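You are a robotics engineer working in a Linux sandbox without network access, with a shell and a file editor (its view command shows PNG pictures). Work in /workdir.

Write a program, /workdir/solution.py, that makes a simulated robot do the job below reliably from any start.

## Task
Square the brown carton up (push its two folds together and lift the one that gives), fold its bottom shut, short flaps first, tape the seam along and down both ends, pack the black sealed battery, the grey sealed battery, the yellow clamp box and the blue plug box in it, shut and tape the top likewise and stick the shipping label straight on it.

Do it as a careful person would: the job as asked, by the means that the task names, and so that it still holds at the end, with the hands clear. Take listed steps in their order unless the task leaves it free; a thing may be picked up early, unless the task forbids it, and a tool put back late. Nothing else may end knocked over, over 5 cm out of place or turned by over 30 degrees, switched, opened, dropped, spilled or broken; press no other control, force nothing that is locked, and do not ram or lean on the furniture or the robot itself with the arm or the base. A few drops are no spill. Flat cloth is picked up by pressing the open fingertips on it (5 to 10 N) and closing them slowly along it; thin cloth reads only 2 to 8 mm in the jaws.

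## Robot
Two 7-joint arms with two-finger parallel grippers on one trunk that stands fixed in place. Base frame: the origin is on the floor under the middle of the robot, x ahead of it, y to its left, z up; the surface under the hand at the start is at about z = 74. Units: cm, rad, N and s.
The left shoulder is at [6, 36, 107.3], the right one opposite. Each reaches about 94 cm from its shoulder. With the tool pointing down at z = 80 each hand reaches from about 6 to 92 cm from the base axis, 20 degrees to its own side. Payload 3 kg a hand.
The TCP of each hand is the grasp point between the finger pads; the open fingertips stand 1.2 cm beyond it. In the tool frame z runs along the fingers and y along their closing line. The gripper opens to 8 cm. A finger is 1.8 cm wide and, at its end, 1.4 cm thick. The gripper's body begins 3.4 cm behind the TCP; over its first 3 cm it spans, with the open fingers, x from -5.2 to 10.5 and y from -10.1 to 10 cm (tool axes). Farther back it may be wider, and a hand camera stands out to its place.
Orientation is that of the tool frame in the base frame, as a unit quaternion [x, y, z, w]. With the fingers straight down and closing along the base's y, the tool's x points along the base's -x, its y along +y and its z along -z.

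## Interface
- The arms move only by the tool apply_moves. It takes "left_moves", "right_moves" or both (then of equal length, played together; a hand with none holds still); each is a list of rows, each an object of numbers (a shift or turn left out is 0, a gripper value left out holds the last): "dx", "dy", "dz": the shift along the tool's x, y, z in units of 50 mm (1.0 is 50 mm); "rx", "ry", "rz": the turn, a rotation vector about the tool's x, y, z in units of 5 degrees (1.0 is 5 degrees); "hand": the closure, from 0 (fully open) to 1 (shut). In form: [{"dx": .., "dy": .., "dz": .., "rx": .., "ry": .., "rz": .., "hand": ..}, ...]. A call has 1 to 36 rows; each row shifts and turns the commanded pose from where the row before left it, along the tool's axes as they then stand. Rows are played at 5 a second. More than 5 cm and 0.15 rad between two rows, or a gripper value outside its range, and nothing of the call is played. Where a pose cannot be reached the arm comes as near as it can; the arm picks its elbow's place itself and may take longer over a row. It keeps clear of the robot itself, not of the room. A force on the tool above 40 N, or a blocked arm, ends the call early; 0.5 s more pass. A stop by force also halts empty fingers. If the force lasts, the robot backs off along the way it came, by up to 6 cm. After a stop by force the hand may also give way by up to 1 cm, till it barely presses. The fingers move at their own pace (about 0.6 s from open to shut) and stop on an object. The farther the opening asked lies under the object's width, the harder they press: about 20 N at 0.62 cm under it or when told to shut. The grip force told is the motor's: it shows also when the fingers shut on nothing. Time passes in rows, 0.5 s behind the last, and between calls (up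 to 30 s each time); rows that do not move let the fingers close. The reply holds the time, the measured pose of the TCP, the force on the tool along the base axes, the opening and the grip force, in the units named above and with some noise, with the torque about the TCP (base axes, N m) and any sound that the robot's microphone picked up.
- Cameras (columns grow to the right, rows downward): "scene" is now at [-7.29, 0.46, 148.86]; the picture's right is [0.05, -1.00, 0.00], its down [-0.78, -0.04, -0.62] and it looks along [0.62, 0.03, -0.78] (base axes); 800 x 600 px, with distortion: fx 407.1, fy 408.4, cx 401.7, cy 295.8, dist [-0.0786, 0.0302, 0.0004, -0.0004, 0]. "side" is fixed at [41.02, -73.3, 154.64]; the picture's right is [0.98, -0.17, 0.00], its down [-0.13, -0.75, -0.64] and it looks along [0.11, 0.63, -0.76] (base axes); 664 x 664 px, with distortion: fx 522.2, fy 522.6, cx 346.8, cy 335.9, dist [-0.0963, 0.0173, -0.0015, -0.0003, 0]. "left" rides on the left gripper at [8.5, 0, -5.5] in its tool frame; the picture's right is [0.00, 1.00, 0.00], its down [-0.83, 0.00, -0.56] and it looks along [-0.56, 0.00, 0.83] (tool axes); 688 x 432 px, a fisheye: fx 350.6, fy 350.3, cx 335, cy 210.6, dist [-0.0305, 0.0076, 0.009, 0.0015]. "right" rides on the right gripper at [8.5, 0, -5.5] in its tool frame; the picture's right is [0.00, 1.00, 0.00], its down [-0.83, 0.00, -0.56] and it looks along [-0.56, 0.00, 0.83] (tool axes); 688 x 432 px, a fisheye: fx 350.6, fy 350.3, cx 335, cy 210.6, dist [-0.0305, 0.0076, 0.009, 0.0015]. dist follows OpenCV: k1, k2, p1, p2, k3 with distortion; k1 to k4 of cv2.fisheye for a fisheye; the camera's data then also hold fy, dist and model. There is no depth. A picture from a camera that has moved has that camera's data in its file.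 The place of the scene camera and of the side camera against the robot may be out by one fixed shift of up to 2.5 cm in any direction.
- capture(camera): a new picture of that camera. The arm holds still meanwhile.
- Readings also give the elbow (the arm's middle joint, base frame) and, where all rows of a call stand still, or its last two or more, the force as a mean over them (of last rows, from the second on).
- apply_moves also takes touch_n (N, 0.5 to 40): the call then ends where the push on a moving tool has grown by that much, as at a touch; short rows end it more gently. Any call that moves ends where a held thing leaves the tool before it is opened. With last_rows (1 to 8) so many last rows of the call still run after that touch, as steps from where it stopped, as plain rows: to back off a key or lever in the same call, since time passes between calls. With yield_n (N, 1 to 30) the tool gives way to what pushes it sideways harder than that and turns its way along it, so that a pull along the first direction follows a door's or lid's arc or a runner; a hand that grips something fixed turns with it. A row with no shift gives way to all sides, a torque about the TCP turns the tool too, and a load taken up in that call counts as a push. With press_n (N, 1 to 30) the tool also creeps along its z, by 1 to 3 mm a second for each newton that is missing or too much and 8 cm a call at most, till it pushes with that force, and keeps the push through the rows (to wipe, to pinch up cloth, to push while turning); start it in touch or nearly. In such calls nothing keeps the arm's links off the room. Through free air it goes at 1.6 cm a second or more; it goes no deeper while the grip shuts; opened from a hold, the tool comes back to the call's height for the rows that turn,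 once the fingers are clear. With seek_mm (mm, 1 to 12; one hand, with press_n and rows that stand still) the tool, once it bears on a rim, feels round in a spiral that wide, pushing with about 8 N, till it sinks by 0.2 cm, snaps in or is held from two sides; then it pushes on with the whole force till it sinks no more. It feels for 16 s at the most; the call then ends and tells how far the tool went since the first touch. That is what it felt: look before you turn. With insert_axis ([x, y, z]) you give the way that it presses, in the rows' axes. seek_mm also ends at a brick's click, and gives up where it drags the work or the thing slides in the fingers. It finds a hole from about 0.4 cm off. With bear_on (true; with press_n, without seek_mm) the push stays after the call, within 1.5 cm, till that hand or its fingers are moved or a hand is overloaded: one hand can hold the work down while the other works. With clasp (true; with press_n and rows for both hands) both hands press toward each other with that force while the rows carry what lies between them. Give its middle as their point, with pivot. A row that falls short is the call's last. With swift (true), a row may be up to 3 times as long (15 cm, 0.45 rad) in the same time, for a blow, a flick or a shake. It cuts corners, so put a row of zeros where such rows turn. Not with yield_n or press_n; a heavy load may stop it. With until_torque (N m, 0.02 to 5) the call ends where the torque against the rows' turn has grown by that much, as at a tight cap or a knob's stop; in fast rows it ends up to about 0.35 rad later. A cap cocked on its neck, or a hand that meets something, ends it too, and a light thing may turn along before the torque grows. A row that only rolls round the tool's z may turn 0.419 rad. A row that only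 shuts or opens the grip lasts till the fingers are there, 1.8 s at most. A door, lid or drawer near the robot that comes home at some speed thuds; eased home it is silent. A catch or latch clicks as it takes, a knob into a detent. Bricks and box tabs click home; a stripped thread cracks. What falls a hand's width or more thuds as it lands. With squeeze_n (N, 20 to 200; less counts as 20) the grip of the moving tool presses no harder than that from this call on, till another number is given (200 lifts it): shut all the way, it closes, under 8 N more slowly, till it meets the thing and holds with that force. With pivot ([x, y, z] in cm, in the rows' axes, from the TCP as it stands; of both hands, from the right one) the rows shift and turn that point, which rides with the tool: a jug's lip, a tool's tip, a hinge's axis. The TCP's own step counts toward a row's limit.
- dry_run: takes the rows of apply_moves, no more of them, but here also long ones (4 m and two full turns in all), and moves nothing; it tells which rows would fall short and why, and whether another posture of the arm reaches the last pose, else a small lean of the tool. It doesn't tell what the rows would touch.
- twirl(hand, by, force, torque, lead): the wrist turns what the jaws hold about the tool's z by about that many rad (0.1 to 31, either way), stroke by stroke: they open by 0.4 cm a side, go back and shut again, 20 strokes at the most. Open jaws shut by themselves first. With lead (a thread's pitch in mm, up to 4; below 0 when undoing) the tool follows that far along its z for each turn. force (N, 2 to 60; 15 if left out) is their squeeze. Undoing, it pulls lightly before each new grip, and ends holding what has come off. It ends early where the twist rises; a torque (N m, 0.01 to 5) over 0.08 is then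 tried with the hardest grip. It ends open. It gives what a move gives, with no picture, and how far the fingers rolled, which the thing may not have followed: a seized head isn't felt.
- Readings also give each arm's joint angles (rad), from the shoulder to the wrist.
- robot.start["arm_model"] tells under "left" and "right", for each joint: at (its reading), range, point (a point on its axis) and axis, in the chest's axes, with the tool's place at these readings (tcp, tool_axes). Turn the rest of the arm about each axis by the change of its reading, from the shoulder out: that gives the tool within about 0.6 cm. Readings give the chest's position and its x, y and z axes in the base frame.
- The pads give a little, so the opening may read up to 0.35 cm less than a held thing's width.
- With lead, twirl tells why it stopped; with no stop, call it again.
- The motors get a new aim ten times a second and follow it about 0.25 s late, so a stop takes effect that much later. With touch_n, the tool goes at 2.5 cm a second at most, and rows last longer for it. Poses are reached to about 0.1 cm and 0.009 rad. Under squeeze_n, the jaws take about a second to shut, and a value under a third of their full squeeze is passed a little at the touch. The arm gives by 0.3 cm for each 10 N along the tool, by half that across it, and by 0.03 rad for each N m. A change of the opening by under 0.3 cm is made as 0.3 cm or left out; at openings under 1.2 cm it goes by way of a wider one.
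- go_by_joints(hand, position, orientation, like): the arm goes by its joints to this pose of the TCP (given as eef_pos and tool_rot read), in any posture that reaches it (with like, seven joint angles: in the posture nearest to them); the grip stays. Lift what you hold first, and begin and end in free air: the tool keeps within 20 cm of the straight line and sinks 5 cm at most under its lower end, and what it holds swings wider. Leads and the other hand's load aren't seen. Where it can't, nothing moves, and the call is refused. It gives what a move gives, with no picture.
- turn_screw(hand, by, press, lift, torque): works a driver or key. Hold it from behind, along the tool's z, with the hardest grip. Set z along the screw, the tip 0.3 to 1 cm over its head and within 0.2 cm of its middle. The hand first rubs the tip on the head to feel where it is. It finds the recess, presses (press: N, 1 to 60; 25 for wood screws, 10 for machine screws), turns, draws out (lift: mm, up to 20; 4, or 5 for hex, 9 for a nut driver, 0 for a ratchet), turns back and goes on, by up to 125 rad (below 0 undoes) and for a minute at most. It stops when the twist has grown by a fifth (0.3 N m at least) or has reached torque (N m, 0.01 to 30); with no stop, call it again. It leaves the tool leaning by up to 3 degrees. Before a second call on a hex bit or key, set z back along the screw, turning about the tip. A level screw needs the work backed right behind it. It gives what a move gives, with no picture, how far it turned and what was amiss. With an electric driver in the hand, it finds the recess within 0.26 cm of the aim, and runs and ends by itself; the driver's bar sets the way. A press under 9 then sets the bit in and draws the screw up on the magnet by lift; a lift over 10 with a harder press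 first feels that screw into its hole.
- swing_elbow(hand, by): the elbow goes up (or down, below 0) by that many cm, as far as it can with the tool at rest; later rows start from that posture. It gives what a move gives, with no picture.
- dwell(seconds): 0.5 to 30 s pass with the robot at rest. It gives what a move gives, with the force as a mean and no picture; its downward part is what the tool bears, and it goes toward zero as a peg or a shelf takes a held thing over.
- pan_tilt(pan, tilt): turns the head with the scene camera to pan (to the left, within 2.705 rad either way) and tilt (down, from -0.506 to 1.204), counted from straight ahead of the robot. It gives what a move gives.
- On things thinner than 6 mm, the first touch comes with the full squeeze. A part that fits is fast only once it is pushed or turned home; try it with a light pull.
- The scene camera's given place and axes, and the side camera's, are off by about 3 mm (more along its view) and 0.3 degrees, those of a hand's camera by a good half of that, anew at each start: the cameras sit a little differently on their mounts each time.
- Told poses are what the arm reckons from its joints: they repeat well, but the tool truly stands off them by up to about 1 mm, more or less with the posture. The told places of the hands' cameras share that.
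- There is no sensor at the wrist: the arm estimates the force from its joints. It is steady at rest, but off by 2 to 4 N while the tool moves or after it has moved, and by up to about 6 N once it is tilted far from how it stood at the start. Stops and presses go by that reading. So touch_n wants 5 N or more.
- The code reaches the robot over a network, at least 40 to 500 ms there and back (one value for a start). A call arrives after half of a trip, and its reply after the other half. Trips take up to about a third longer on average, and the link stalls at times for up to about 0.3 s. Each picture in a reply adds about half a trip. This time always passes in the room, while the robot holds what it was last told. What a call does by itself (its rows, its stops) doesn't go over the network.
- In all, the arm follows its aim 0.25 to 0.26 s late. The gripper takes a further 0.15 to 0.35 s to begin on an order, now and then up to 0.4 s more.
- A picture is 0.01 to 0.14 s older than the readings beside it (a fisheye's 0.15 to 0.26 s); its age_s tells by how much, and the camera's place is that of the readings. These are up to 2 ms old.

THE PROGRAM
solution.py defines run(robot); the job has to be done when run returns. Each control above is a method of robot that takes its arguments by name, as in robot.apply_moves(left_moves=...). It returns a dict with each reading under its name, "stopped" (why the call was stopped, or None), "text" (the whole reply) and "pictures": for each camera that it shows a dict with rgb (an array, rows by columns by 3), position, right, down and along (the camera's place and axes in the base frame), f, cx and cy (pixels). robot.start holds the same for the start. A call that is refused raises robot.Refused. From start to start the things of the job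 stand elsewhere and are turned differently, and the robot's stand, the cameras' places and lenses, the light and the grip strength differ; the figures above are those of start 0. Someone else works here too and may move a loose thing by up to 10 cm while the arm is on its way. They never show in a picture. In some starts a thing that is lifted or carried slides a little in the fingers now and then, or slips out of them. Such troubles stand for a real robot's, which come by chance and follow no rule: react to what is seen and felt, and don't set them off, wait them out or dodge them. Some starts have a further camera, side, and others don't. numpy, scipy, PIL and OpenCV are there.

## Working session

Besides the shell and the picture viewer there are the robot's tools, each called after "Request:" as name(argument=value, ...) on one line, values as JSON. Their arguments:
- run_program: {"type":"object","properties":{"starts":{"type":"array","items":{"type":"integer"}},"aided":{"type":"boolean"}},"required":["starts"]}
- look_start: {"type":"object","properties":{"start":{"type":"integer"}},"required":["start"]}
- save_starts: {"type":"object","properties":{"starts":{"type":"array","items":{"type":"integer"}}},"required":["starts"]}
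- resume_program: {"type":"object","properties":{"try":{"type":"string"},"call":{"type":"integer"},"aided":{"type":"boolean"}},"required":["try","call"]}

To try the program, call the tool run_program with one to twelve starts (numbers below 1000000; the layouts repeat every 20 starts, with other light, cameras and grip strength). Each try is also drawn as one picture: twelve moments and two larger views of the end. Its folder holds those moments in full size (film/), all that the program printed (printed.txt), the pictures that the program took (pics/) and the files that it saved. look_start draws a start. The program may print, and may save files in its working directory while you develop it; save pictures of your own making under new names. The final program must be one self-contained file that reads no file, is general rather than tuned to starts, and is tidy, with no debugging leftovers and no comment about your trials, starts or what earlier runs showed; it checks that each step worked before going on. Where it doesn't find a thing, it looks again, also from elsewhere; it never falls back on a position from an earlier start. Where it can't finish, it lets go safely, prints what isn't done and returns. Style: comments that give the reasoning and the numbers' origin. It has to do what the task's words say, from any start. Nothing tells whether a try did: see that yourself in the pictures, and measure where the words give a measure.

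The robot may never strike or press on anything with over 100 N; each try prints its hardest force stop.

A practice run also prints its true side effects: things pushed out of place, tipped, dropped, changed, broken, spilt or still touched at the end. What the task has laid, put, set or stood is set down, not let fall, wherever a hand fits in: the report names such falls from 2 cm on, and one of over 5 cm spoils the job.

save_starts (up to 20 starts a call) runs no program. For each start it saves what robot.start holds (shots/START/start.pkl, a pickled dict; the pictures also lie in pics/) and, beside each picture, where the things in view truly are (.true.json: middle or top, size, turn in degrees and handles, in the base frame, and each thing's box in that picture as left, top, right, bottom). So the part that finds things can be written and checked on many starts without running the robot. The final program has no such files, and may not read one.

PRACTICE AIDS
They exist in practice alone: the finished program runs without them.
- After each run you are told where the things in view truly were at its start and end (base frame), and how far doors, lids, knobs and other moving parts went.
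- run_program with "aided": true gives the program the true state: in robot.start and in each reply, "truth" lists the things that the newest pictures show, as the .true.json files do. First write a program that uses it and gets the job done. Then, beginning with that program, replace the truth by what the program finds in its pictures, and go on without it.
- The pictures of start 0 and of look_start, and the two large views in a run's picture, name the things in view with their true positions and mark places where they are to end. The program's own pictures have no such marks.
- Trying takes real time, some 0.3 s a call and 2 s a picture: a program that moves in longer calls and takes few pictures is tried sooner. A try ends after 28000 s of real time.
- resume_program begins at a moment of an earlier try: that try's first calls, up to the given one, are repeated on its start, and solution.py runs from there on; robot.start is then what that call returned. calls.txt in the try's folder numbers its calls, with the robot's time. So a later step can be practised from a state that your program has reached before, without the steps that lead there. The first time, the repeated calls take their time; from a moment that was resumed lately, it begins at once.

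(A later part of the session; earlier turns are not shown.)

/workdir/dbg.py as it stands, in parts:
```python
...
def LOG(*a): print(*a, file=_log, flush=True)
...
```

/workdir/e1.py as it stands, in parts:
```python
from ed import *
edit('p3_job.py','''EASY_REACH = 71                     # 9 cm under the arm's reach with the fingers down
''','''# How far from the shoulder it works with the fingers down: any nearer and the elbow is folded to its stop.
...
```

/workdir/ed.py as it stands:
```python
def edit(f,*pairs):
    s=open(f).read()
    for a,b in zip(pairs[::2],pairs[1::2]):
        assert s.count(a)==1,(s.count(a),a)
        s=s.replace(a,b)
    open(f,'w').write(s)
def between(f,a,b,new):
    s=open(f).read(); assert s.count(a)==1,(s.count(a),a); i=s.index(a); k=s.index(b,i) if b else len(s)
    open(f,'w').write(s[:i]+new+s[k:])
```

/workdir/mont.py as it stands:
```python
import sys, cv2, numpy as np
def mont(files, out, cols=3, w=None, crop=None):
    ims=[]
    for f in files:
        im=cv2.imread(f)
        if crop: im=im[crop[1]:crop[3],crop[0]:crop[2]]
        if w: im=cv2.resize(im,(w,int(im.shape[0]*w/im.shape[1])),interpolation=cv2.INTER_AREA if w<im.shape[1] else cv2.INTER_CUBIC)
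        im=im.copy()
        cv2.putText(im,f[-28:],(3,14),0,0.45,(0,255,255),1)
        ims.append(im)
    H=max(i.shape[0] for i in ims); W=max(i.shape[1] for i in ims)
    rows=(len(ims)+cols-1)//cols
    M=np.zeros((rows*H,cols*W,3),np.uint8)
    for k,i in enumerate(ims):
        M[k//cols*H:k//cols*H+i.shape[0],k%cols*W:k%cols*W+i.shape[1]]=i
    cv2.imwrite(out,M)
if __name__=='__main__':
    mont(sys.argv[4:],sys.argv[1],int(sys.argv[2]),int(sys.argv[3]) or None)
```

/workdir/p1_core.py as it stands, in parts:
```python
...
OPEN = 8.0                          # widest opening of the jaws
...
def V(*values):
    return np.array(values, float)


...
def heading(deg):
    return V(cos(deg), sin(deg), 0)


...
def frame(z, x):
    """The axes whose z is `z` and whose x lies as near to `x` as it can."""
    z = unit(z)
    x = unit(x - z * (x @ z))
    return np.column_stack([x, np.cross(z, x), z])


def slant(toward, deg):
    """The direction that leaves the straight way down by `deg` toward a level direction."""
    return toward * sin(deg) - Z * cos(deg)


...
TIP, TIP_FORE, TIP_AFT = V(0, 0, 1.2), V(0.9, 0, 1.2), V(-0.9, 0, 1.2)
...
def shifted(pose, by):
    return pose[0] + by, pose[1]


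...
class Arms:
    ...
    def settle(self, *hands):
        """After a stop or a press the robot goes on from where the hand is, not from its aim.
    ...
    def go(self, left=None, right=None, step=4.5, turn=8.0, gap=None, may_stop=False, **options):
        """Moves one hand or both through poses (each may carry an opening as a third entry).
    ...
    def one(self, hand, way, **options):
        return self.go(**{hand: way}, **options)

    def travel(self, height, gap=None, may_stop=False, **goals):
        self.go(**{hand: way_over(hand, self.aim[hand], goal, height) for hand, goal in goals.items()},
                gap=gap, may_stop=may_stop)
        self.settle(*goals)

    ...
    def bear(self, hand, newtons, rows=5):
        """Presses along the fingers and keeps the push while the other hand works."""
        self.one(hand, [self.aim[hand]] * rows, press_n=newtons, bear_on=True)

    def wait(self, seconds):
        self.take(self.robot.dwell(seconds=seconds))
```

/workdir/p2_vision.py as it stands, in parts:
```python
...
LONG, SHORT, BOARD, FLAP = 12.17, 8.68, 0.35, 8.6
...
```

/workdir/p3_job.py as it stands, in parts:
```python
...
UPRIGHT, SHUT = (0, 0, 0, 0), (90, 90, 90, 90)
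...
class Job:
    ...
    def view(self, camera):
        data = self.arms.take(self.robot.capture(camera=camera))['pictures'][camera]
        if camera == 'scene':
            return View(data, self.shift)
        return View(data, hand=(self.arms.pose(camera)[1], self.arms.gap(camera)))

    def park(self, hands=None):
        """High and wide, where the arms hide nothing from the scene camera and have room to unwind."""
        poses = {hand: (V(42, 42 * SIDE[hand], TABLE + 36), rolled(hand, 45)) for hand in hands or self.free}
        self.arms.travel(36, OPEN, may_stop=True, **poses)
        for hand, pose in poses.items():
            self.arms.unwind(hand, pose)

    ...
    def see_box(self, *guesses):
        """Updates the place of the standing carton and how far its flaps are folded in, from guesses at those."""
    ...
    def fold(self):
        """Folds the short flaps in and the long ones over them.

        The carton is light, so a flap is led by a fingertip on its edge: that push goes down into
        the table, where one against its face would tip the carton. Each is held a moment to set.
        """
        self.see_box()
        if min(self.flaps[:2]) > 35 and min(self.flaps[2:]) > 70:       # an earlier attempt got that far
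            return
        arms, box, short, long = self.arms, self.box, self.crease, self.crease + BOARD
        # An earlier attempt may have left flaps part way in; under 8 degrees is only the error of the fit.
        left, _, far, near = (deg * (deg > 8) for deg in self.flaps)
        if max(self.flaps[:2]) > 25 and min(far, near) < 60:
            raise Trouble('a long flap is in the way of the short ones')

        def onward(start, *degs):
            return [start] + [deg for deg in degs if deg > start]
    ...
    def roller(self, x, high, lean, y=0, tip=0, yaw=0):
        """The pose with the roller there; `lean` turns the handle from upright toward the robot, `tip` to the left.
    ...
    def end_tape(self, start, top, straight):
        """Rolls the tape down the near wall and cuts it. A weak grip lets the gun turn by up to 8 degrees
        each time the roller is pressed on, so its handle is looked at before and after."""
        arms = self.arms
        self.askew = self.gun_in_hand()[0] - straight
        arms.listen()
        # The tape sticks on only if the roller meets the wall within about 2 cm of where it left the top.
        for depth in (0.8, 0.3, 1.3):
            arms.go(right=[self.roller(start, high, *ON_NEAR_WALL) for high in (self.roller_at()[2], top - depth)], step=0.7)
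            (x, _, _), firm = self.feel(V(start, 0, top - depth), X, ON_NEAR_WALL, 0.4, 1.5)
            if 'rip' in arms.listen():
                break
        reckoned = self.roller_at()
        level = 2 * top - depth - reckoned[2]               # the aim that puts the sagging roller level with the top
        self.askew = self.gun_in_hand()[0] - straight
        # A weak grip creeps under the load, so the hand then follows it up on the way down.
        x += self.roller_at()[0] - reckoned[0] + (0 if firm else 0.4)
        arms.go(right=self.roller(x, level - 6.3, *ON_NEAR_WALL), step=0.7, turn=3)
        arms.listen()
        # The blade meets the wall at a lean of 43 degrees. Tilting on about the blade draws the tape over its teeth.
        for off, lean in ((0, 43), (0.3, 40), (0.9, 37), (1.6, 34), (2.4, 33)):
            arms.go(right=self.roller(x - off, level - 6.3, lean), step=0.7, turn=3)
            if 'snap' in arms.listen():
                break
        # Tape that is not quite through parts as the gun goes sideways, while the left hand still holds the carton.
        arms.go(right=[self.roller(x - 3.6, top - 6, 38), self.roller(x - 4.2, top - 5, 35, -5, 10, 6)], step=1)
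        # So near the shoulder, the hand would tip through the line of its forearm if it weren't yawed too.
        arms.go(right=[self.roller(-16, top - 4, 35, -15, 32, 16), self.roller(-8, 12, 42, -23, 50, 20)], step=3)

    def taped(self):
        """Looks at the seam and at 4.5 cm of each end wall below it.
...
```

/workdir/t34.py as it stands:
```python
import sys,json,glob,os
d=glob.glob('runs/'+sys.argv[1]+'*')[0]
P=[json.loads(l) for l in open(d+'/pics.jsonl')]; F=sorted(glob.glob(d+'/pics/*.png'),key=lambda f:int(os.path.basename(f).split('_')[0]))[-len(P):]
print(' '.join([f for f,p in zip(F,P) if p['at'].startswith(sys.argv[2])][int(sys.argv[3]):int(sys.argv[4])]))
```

```bash
cd /workdir && sed -n '1,330p' p2_vision.py
```

```text
# ------------------------------------------------------------------------------ pictures

CAMERA_AT = V(8.5, 0, -5.5)         # a hand's camera and its line of sight, in the tool's axes
CAMERA_ALONG = V(-0.5625, 0, 0.8268)


def look_pose(eye, target, back):
    """The pose from which a hand's camera at `eye` looks at `target`, the tool's x toward `back`."""
    axes = frame(target - eye, back) @ frame(CAMERA_ALONG, X).T
    return put(eye, axes, CAMERA_AT)


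def ramp(value, zero, one):
    return np.clip((value - zero) / (one - zero), 0, 1)


def sample(image, uv):
    uv = np.asarray(uv, np.float32)
    return cv2.remap(image, uv[..., 0], uv[..., 1], cv2.INTER_LINEAR)


class View:
    """A picture with its camera. Colours are logarithms of ratios to the table's light grey,
    which takes out the camera's exposure and colour cast."""

    def __init__(self, data, shift=V(0, 0, 0), hand=None):
        self.eye = V(*data['position']) + shift
        self.axes = np.array([data['right'], data['down'], data['along']], float)
        self.focal = V(data['f'], data.get('fy', data['f']))
        self.middle = V(data['cx'], data['cy'])
        self.fisheye = data.get('model') == 'fisheye'
        self.dist = V(*data.get('dist', [0] * 5))
        rgb = cv2.GaussianBlur(np.asarray(data['rgb'], np.float32), (0, 0), 0.8)
        self.size = rgb.shape[1::-1]
        grid = np.dstack(np.meshgrid(np.arange(1.5, self.size[0], 4), np.arange(1.5, self.size[1], 4)))
        rays = self.rays(grid).reshape(*grid.shape[:2], 3)
        seen = self.past_fingers(rays, *hand) if hand else np.ones(grid.shape[:2], bool)
        seen &= sample(rgb, grid).max(2) > 6            # a fisheye's corners are black
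        self.seen = cv2.resize(seen.astype(np.float32), self.size)
        log = np.log(rgb + 4)                           # the 4 keeps dark pixels from running wild
        log -= self.table_colour(sample(log, grid), rays, seen)
        self.rgb = np.exp(log)
        self.light = log.mean(2)
        self.red, self.yellow = log[..., 0] - log[..., 1], log[..., 1] - log[..., 2]
        self.maps = {}

    def project(self, points):
        c = (np.asarray(points, float) - self.eye) @ self.axes.T
        k = self.dist
        if self.fisheye:
            r = np.hypot(c[..., 0], c[..., 1]) + 1e-9
            t = np.minimum(np.arctan2(r, c[..., 2]), 1.5)
            xy = c[..., :2] * (t * (1 + k[0] * t**2 + k[1] * t**4 + k[2] * t**6 + k[3] * t**8) / r)[..., None]
        else:
            x, y = np.moveaxis(np.clip(c[..., :2] / np.maximum(c[..., 2:], 1e-3), -1.6, 1.6), -1, 0)
            r2 = x * x + y * y
            gain = 1 + k[0] * r2 + k[1] * r2**2 + k[4] * r2**3
            xy = np.stack([x * gain + 2 * k[2] * x * y + k[3] * (r2 + 2 * x * x),
                           y * gain + k[2] * (r2 + 2 * y * y) + 2 * k[3] * x * y], -1)
        return xy * self.focal + self.middle

    def rays(self, uv):
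        lens = np.array([[self.focal[0], 0, self.middle[0]], [0, self.focal[1], self.middle[1]], [0, 0, 1]])
        undo = cv2.fisheye.undistortPoints if self.fisheye else cv2.undistortPoints
        flat = undo(np.asarray(uv, float).reshape(-1, 1, 2), lens, self.dist).reshape(-1, 2)
        return np.c_[flat, np.ones(len(flat))] @ self.axes

    @staticmethod
    def past_fingers(rays, axes, gap):
        """Which rays miss the hand's own fingers, whose near faces lie at x = 0.9 (1.3 with a margin)."""
        d = rays @ axes
        far = (1.3 - CAMERA_AT[0]) / np.minimum(d[..., 0], -1e-6)
        y, z = far * d[..., 1], CAMERA_AT[2] + far * d[..., 2]
        return (z > 1.7) | ((z > -1.8) & (np.abs(y) < 0.75 * (gap / 2 - 0.5)))

    def table_colour(self, log, rays, seen):
        """The colour of the lighter half of the nearly grey pixels where the table should be."""
        spot = self.eye + rays * ((TABLE - self.eye[2]) / np.minimum(rays[..., 2:], -1e-6))
        grey = seen & (np.abs(np.diff(log, axis=2) + 0.04).max(2) < 0.14)
        there = grey & (np.abs(spot[..., 0] - 65) < 30) & (np.abs(spot[..., 1]) < 52)
        pixels = log[there if there.sum() > 200 else grey if grey.sum() > 50 else seen]
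        return np.median(pixels[pixels.mean(1) >= np.median(pixels.mean(1))], axis=0)

    def darkness(self):
        """How much darker than the table each pixel is, soft shadows left out.

        Things end at sharp edges and shadows fade slowly (under 1.2 % a pixel), so the picture is
        summed up again from its steep slopes alone: Poisson's equation, solved by a cosine transform.
        """
        steep = ramp(np.hypot(*np.gradient(cv2.GaussianBlur(self.light, (0, 0), 1.2))), 0.008, 0.016)
        sources = waves = 0
        for axis, count in enumerate(steep.shape):
            slope = np.diff(self.light, axis=axis) * np.maximum(np.delete(steep, 0, axis), np.delete(steep, -1, axis))
            sources = sources + np.diff(slope, axis=axis, prepend=0, append=0)
            waves = waves + np.expand_dims(2 * np.cos(np.pi * np.arange(count) / count) - 2, 1 - axis)
        waves[0, 0] = np.inf                            # the mean is free
        flat = fft.idctn(fft.dctn(sources) / waves).astype(np.float32)
        small, light, red, yellow = (cv2.resize(m, None, fx=0.125, fy=0.125, interpolation=cv2.INTER_AREA)
                                     for m in (flat, self.light, self.red, self.yellow))
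        bare = (np.abs(red) < 0.05) & (np.abs(yellow) < 0.04) & (light > -0.6) & (light < 0.2)
        for _ in range(3):
            weight = bare.astype(np.float32) + 1e-4
            level = cv2.GaussianBlur(np.where(bare, small, small - light) * weight, (0, 0), 4) / cv2.GaussianBlur(weight, (0, 0), 4)
            bare &= small > level - 0.08
        return cv2.resize(level, self.size) - flat

    def colour(self, kind):
        """Two maps from 0 to 1: how much a pixel is of that colour, and one that drops at its edge.

        Against the table (red over green, green over blue) card reads (0.2, 0.3), tape
        (0.4, 0.6), the yellow box (0.2, 1.0), the blue one (-0.4, -0.6) and the gun (0.7, 0);
        in brightness the grey battery reads -0.3 to -0.8 and the black one -0.8 to -1.5.
        """
        if kind not in self.maps:
            red, yellow = self.red, self.yellow
            warm, off_brown = 0.55 * red + 0.83 * yellow, np.abs(0.83 * red - 0.55 * yellow)
            grey = np.maximum(ramp(np.hypot(red, yellow + 0.06), 0.26, 0.16), ramp(red - np.abs(yellow), 0.2, 0.4))
            edge = None
            if kind == 'brown':
                area = ramp(warm, 0.10, 0.26) * ramp(off_brown, 0.30, 0.18)
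            elif kind == 'tape':
                area = ramp(red, 0.24, 0.34) * ramp(np.abs(yellow - red - 0.32), 0.38, 0.23)
            elif kind == 'yellow':
                area = ramp(yellow - red, 0.25, 0.55)
            elif kind == 'blue':
                area = ramp(-red - yellow, 0.2, 0.5)
            elif kind == 'red':
                area = ramp(red - np.abs(yellow), 0.15, 0.42)
            elif kind == 'cream':
                area = ramp(yellow, 0.0, 0.035) * ramp(self.light, -1.3, -0.9)
            elif kind == 'white':
                area = ramp(self.light, -0.9, -0.2) * ramp(np.abs(warm), 0.28, 0.12)
            else:
                dark = self.darkness()
                if kind == 'black':
                    area, edge = grey * ramp(dark, 0.55, 0.85), grey * ramp(dark, 0, 0.75)
                else:
                    area, edge = grey * ramp(dark, 0.10, 0.24) * ramp(dark, 1.2, 0.9), grey * ramp(dark, 0, 0.4)
            self.maps[kind] = area.astype(np.float32), (area if edge is None else edge).astype(np.float32)
        return self.maps[kind]

    def share(self, kind, points):
        """The part of these points that shows the colour; nan where they can't be seen."""
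        uv = self.project(np.reshape(points, (1, -1, 3)))
        seen = sample(self.seen, uv) > 0.9
        return float(sample(self.colour(kind)[0], uv)[seen].mean()) if seen.mean() > 0.3 else math.nan


# ------------------------------------------------------------------------------ fitting shapes
# A shape is an array of flat four-sided faces. It is first slid over the coloured area of the
# pictures, then its outline is drawn onto their edges.

def face(corner, a, b):
    return [corner, corner + a, corner + a + b, corner + b]


def block(low, high):
    low, high = V(*low), V(*high)
    sides = np.diag(high - low)
    return np.array([face(start, sign * sides[k - 1], sign * sides[k - 2])
                     for k in range(3) for start, sign in ((low, 1), (high, -1))])


def disc(middle, radius):
    rim = [middle + radius * heading(a) for a in range(0, 360, 15)]
    return np.array([[rim[k], rim[k + 1], rim[-k - 2], rim[-k - 1]] for k in range(11)])


def overlap(views, kind, faces, covers=()):
    """The area (cm2) that the shape covers in the right colour, less that in a wrong one.

    What lies behind the faces in `covers` is left out.
    """
    shown, faces, t = len(faces), np.concatenate([faces, *covers]), np.arange(3)[:, None] / 3
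    rims = (faces[:, :, None] * (1 - t) + np.roll(faces, -1, 1)[:, :, None] * t).reshape(len(faces), -1, 3)
    total = 0.0
    for view in views:
        uv = view.project(rims)
        low = np.clip(uv.min((0, 1)), 0, view.size).astype(int)
        high = np.clip(uv.max((0, 1)) + 2, 0, view.size).astype(int)
        if (high - low).min() < 2:
            continue
        mask = np.zeros((high - low)[::-1], np.uint8)
        for k, rim in enumerate(np.round((uv - low) * 8).astype(np.int32)):
            cv2.fillPoly(mask, [rim], int(k < shown), shift=3)
        if ('vote', kind) not in view.maps:
            view.maps['vote', kind] = (2 * view.colour(kind)[0] - 1) * view.seen
        votes = view.maps['vote', kind][low[1]:high[1], low[0]:high[0]]
        pixel = np.linalg.norm(faces.mean((0, 1)) - view.eye) / view.focal[0]
        total += cv2.mean(votes, mask)[0] * cv2.countNonZero(mask) * pixel**2
    return total


def climb(worth, start, steps, halvings=3):
    """Pattern search for the greatest worth."""
    best, steps = V(*start), V(*steps)
    most = worth(best)
    for _ in range(halvings + 1):
        for _ in range(12):
            before = most
            for change in np.diag(steps)[steps > 0]:
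                for trial in (best + change, best - change):
                    value = worth(trial)
                    if value > most:
                        best, most = trial, value
                        break
            if most == before:
                break
        steps = steps / 2
    return best, most


def outline(view, faces, spacing=5.0):
    """Points on the shape's silhouette: face, corner, part of the edge, and outward normal in the picture."""
    ends = np.roll(faces, -1, 1)
    counts = np.clip(np.linalg.norm(view.project(ends) - view.project(faces), axis=2) / spacing, 1, 40).astype(int)
    which, corner = np.divmod(np.repeat(np.arange(counts.size), counts.ravel()), 4)
    part = np.concatenate([(np.arange(n) + 0.5) / n for n in counts.ravel()])[:, None]
    along = ends[which, corner] - faces[which, corner]
    points = faces[which, corner] + part * along
    sight = points - view.eye
    across = np.cross(along, sight)
    across *= (np.linalg.norm(sight, axis=1) / view.focal[0] / (np.linalg.norm(across, axis=1) + 1e-9))[:, None]
    fences = np.cross(faces - view.eye, ends - view.eye).reshape(-1, 3)

    def covered(rays):
        side = (rays @ fences.T).reshape(len(rays), -1, 4)
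        return ((side > 0).all(2) | (side < 0).all(2)).any(1)

    ahead, behind = covered(sight + 0.7 * across), covered(sight - 0.7 * across)
    uv = view.project(points)
    tangent = view.project(points + 0.01 * along) - uv
    normal = tangent[:, ::-1] * (1, -1) / (np.linalg.norm(tangent, axis=1, keepdims=True) + 1e-9)
    outward = view.project(points + across * np.where(behind, 1, -1)[:, None]) - uv
    normal *= np.sign((normal * outward).sum(1))[:, None]
    keep = (ahead != behind) & (sample(view.seen, uv[None])[0] > 0.99)
    return which[keep], corner[keep], part[keep], normal[keep]


def on_edges(faces, which, corner, part):
    return faces[which, corner] * (1 - part) + faces[which, (corner + 1) % 4] * part


def find_edges(view, kind, uv, normal, reach):
    """How far along each normal (px) the colour ends at a sharp edge; nan where it doesn't."""
    offsets = np.arange(-reach - 3, reach + 3.1, 0.5)
    line = uv[:, None] + normal[:, None] * offsets[:, None]
    rgb, inside = sample(view.rgb, line), sample(view.colour(kind)[1], line)
    sharp = np.linalg.norm(rgb[:, 7:-3] - rgb[:, 3:-7], axis=2) / (np.linalg.norm(rgb[:, 5:-5], axis=2) + 0.5)
    drop = inside[:, :-10] - inside[:, 10:]
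    offsets = offsets[5:-5]
    good = (drop > (0.15 if kind in ('grey', 'black') else 0.35)) & (sample(view.seen, line)[:, 5:-5] > 0.99)
    rows = np.arange(len(uv))
    best = (sharp * drop * good * np.exp(-(offsets / (1.5 * reach))**2))[:, 1:-1].argmax(1) + 1
    before, peak, after = (np.linalg.norm(rgb[rows, best + k + 7] - rgb[rows, best + k + 3], axis=1) for k in (-1, 0, 1))
    fine = np.clip((after - before) / np.maximum(4 * peak - 2 * before - 2 * after, 1e-6), -1.5, 1.5)
    return np.where(good[rows, best] & (sharp[rows, best] > 0.035), offsets[best] + 0.5 * fine, np.nan)


def refine(views, kind, shape, start, spread, reaches=(1.2, 0.8, 0.5, 0.35)):
    """Least squares on the outline. `spread` tells how far each number may be off its start.

    Returns the numbers, and the part of the outline that lies on an edge within 0.3 cm.
    """
    start, spread = V(*start), V(*spread)
    best, support = start.copy(), 0.0
    for reach in reaches:
        faces, marks = shape(best), []
        for view in views:
            *where, normal = outline(view, faces)
            if len(normal):
                pixel = np.linalg.norm(faces.mean((0, 1)) - view.eye) / view.focal[0]
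                uv = view.project(on_edges(faces, *where))
                found = find_edges(view, kind, uv, normal, int(np.clip(reach / pixel, 3, 30)))
                marks.append((view, where, normal, (uv * normal).sum(1) + found, pixel))
        if not marks:
            return start, 0.0

        def misses(numbers):
            moved = shape(numbers)
            return np.concatenate([((view.project(on_edges(moved, *where)) * normal).sum(1) - edge) * pixel
                                   for view, where, normal, edge, pixel in marks])

        miss = misses(best)
        hit = ~np.isnan(miss)
        slope = np.column_stack([(misses(best + 0.01 * change) - miss)[hit] * 100 for change in np.diag(spread)])
        step = np.zeros(len(best))
        for scale in (reach, reach / 2, reach / 3):
            # Neighbouring points share their errors, so each counts as if it were 0.4 cm off.
            weight = 1 / (1 + ((miss[hit] + slope @ step) / scale)**2)**2 / 0.4**2
            step = np.linalg.solve(slope.T @ (slope * weight[:, None]) + np.eye(len(best)),
                                   -slope.T @ (weight * miss[hit]) - (best - start) / spread)
        best = best + step * spread
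        support = float((np.abs(miss[hit] + slope @ step) < 0.3).sum() / max(len(miss), 12))
    return best, support


def standing(faces):
    """A rigid shape as a function of x, y and yaw."""
    return lambda numbers: Place(*numbers[:3]).point(faces)


def match(views, kind, faces, starts, steps=(1.6, 1.6, 16)):
    """The best place of a rigid shape near these starts, and how well it fits there (0 to 1)."""
    shape, inner = standing(faces), faces.mean((0, 1)) + 0.7 * (faces - faces.mean((0, 1)))

    def fitted(start):
        numbers, support = refine(views, kind, shape, start, (2, 2, 15))
        filled = [view.share(kind, Place(*numbers).point([inner, (inner + inner.mean(1, keepdims=True)) / 2]))
                  for view in views]
        filled = [value for value in filled if not math.isnan(value)]
        return Place(*numbers), support * min(1.0, np.mean(filled) / 0.7) if filled else 0.0

    rough = max((climb(lambda p: overlap(views, kind, shape(p)), start, steps, 2) for start in starts),
                key=lambda found: found[1])[0]
    # A shadow beside a grey thing can draw the area's fit away from a single start that was right.
    return max(map(fitted, [rough, *starts] if len(starts) == 1 else [rough]), key=lambda found: found[1])


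# A plan of the table in cells of 0.5 cm: rows along x, columns along y.
PLAN_X, PLAN_Y = np.arange(10, 125, 0.5), np.arange(-100, 100, 0.5)
PLAN = np.dstack(np.meshgrid(PLAN_X, PLAN_Y, indexing='ij'))


def plan_of(view, image):
    return sample(image * view.seen, view.project(np.dstack([PLAN, np.full(PLAN.shape[:2], TABLE)])))
```

```bash
cd /workdir && cat > e14.py <<'E'
from ed import *
edit('p3_job.py',
"""        arms.go(right=[self.roller(x - 3.6, top - 6, 38), self.roller(x - 4.2, top - 5, 35, -5, 10, 6)], step=1)
        # So near the shoulder, the hand would tip through the line of its forearm if it weren't yawed too.
        arms.go(right=[self.roller(-16, top - 4, 35, -15, 32, 16), self.roller(-8, 12, 42, -23, 50, 20)], step=3)
""",
"""        arms.go(right=[self.roller(x - 3.6, top - 6, 38), self.roller(x - 4.6, top - 5, 35, -5, 4, 14)], step=1)
        # So near the shoulder, the hand would tip through the line of its forearm if it weren't yawed first.
        arms.go(right=[self.roller(-17, top - 4, 35, -14, 16, 28), self.roller(-8, 12, 42, -23, 50, 22)], step=3)
""",
"""            self.see_box()
            laid = min(self.flaps[:2]) > 80 and self.taped()
""",
"""            self.see_box(self.flaps, (50, 50, 89, 89), SHUT)
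            laid = min(self.flaps[:2]) > 70 and self.taped()
""")
E
PYTHONPATH=. python3 e14.py
cat > x7.py <<'E'
def experiment(j,arms):
    self=j; box, top = self.box, self.crease + 1.5 * BOARD
    def on_both_flaps(high):
        return box(V(-7.5, 0, top + high), frame(slant(heading(-52), 33), -heading(-52)), TIP_FORE)
    def beside_seam(high):
        return box(V(-2, 6.3, top + high), frame(slant(-Y, 38), Y), TIP_FORE)
    j.park()
    arms.travel(top + 12, OPEN, left=on_both_flaps(7))
    arms.go(left=on_both_flaps(0.3), step=0.8)
    arms.bear('left', 16)
    j.view('left'); j.view('scene')
    arms.settle('left')
    arms.go(left=[shifted(arms.aim['left'], 3 * Z), shifted(arms.aim['left'], 8 * Z)], step=2)
    arms.go(left=on_both_flaps(0.3), step=0.8)
    r=arms.one('left', [arms.aim['left']] * 5, press_n=16, bear_on=True, insert_axis=(arms.aim['left'][1].T@-Z).tolist())
    LOG(arms.now['text'])
    arms.wait(3)
    j.view('left')
    arms.settle('left')
    arms.go(left=[shifted(arms.aim['left'], 3 * Z), shifted(arms.aim['left'], 5 * Z + 6 * Y), beside_seam(4)], step=2)
    arms.go(left=beside_seam(0.3), step=1)
    r=arms.one('left', [arms.aim['left']] * 5, press_n=14, bear_on=True, insert_axis=(arms.aim['left'][1].T@-Z).tolist())
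    arms.wait(3)
    j.view('left')
E
./mk x=x7.py 129_start171 4
```

```text
try 129_start171 call 135
```

Request:
resume_program(try="129_start171", call=135, aided=true)

```text
start 171: the program ran to its end; ended at 366 s after 17 calls; force stops 0; side effects: pk carton front bottom is still touched; picture: runs/131_start171/film.png
truly, at the start (base frame, cm): brown carton middle [43.7, 6.8, 74.2], turned -93.0 degrees; black sealed battery middle [67.1, 30.3, 76.9], turned 137.0 degrees; brown carton inside top [39.2, 7.0, 82.8], turned -93.0 degrees; grey sealed battery middle [50.6, 23.6, 76.9], turned -164.0 degrees; yellow clamp box middle [66.5, 14.9, 76.0], turned -17.0 degrees; blue plug box middle [42.3, 37.5, 76.2], turned 81.0 degrees; shipping label middle [62.0, -25.7, 81.5], turned -76.0 degrees; brown carton back top flap middle [52.3, -10.6, 75.2], turned to 0.0 degrees (shut 90.0, open 0.0); brown carton back wall middle [42.9, -10.2, 75.2], turned to 178.0 degrees (shut 90.0, open 0.0); label feeder middle [64.5, -25.1, 77.7], turned -76.0 degrees; brown carton front top flap middle [53.1, 6.4, 74.2], turned to 0.0 degrees (shut 90.0, open 0.0); brown carton left top flap middle [52.8, 9.9, 74.9], turned to 0.0 degrees (shut 90.0, open 0.0); brown carton back bottom flap middle [33.6, -9.8, 75.2], turned to 0.0 degrees (shut 90.0, open 0.0); carton leaflet middle [85.7, -4.7, 87.3], turned -89.0 degrees; brown carton left wall middle [43.9, 10.3, 74.9], turned to 2.0 degrees (shut 90.0, open 0.0); red tape gun middle [39.5, -35.6, 76.9], turned 35.0 degrees
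truly, at the end (base frame, cm): brown carton middle [58.1, 18.0, 87.6], turned 154.0 degrees; black sealed battery middle [72.5, 30.7, 76.9], turned 96.0 degrees; brown carton inside top [54.2, 10.2, 92.1], turned 154.0 degrees; grey sealed battery middle [69.1, 51.1, 76.9], turned 90.0 degrees; yellow clamp box middle [58.1, 54.0, 76.0], turned 0.0 degrees; blue plug box middle [70.9, 40.9, 76.2], turned 90.0 degrees; shipping label middle [62.0, -25.7, 81.5], turned -76.0 degrees; brown carton right bottom flap middle [47.1, 13.7, 92.3], turned to 90.0 degrees (shut 90.0, open 0.0); brown carton front bottom flap middle [56.1, 14.1, 92.7], turned to 90.3 degrees (shut 90.0, open 0.0); brown carton back bottom flap middle [51.8, 5.5, 95.4], turned to 51.5 degrees (shut 90.0, open 0.0); brown carton right wall middle [43.3, 15.6, 87.6], turned to 89.8 degrees (shut 90.0, open 0.0); brown carton back wall middle [50.3, 2.4, 87.6], turned to 90.2 degrees (shut 90.0, open 0.0); brown carton left bottom flap middle [61.2, 6.7, 92.3], turned to 90.0 degrees (shut 90.0, open 0.0); brown carton right top flap middle [43.3, 15.6, 78.6], turned to 0.0 degrees (shut 90.0, open 0.0); brown carton front top flap middle [58.0, 17.8, 78.3], turned to 2.5 degrees (shut 90.0, open 0.0); brown carton left wall middle [65.1, 4.8, 87.6], turned to 89.8 degrees (shut 90.0, open 0.0)
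truly, parts that move: brown carton back top flap turns from 90 (shut) to 0 (open) degrees: 0 at the start, -0.1 to 2.9 on the way, 2.3 at the end; brown carton back wall turns from 90 (shut) to 0 (open) degrees: 178 at the start, 45.6 to 178 on the way, 90.2 at the end; brown carton front top flap turns from 90 (shut) to 0 (open) degrees: 0 at the start, 0 to 3.3 on the way, 2.5 at the end; brown carton left top flap turns from 90 (shut) to 0 (open) degrees: 0 at the start, 0 to 0 on the way, 0 at the end; brown carton back bottom flap turns from 90 (shut) to 0 (open) degrees: 0 at the start, -63.8 to 90.3 on the way, 51.5 at the end; brown carton left wall turns from 90 (shut) to 0 (open) degrees: 2 at the start, 2 to 134.4 on the way, 89.8 at the end; brown carton left bottom flap turns from 90 (shut) to 0 (open) degrees: 0 at the start, 0 to 115 on the way, 90 at the end; brown carton front bottom flap turns from 90 (shut) to 0 (open) degrees: 0 at the start, -1.8 to 90.3 on the way, 90.3 at the end
```

```bash
cd /workdir && cut -c1-220 runs/131_start171/log.txt | sed -E 's/ J\[[^ ]*//'; python3 mont.py v/a.png 2 688 $(python3 t34.py 131_start171 exper 0 4)
```

```text
 333.1 park:131 L[41.9,42.0,110.0] F[0,1,-0] g8.0 R[41.9,-42.0,109.9] F[-2,-0,-0] g8.0 B[51.8,7.6,92.1]/180 fb=53 kb=51  
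 338.0 park:133 L[41.9,42.0,110.0] F[0,1,-0] g8.0 R[42.0,-42.1,110.0] F[-3,1,-1] g8.0   
 340.7 experiment:1428 L[44.5,7.9,101.5] F[-3,3,2] g8.0 B[51.8,7.6,92.1]/180 G[39.5,-35.6,76.9]/35/t0 fb=53 kb=51 w=88  
 343.2 experiment:1429 L[44.4,8.0,94.8] F[-2,2,9] g7.9 B[51.7,7.1,92.1]/-178 G[39.5,-35.6,76.9]/35/t0 fb=86 ft=2 kb=88 w=88  
 344.9 experiment:1430 L[44.5,7.8,94.4] F[-5,2,13] g7.9 B[51.8,6.9,92.1]/-178 G[39.5,-35.6,76.9]/35/t0 kt=2 w=88  
 344.9 experiment:1431 PIC ['left']
 344.9 experiment:1431 PIC ['scene']
 347.2 experiment:1433 L[44.6,7.8,101.9] F[-1,1,-1] g8.0 B[51.8,6.8,92.1]/-179 fb=53 kb=52 rb=88 w=88  
 349.9 experiment:1434 L[44.6,8.0,95.4] F[-6,0,27] g8.0 B[51.7,6.4,92.1]/-177 fb=72 ft=2 kb=85 w=88  
 351.6 experiment:1435 L[44.6,8.0,95.7] F[-4,1,18] g8.0 B[51.7,6.3,92.1]/-177 fb=70 ft=2 kb=83 w=88  
time_s: 351.6
left_eef_pos: [44.6, 7.96, 95.67]
left_tool_rot: [0.431, 0.854, -0.104, 0.272]
left_force: [-4.0, 1.2, 18.3]
left_mean force: [-4.01, 0.8, 19.91]
left_still pressing with: 16
left_wrist_torque: [1.11, -1.58, 0.58]
left_finger_gap: 7.97
left_finger_force: 1.1
left_joint angles: [0.698, -0.073, 0.105, 2.621, 1.412, 0.024, -1.534]
left_elbow: [9.88, 31.59, 139.4]
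right_eef_pos: [41.95, -41.96, 110.01]
right_tool_rot: [-0.382, 0.924, -0.001, 0.001]
right_force: [-3.6, 0.6, 0.6]
right_mean force: [-3.46, 0.62, 0.49]
right_wrist_torque: [-0.1, -0.4, 0.08]
right_finger_gap: 7.97
right_finger_force: 0.1
right_joint angles: [-0.047, -0.6, -0.103, 2.567, -0.065, 1.169, -0.892]
right_elbow: [-5.11, -36.31, 137.99]
left joints allow a turn about the tool's z of: [2.094, -3.491]
chest position: [-0.04, -0.0, 107.31]
chest axes: [[1.0, 0.0, 0.0004], [0.0, 1.0, 0.0], [-0.0004, 0.0, 1.0]]
head pan, tilt: [-0.002, 0.902]
 355.3 experiment:1437 L[44.6,8.0,95.8] F[-4,2,16] g8.0 R[42.0,-42.0,110.0] F[-4,1,1] g8.0 B[51.7,6.3,92.1]/-177 fb=69 ft=2 kb=82 w=88  
 355.3 experiment:1438 PIC ['left']
 358.5 experiment:1440 L[50.3,14.3,97.2] F[-1,3,3] g8.0 B[54.1,9.9,92.1]/154 fb=63 kb=52 lb=88 rb=88 w=89  
 360.0 experiment:1441 L[50.1,14.2,94.5] F[-7,6,24] g7.9 B[54.2,10.2,92.1]/154 ft=2 kb=52 w=89  
 361.7 experiment:1442 L[50.1,14.2,94.5] F[-4,4,15] g7.9   
 365.4 experiment:1443 L[50.1,14.2,94.5] F[-4,4,15] g7.9 R[42.0,-42.0,110.0] F[-3,1,0] g8.0   
 365.4 experiment:1444 PIC ['left']
```

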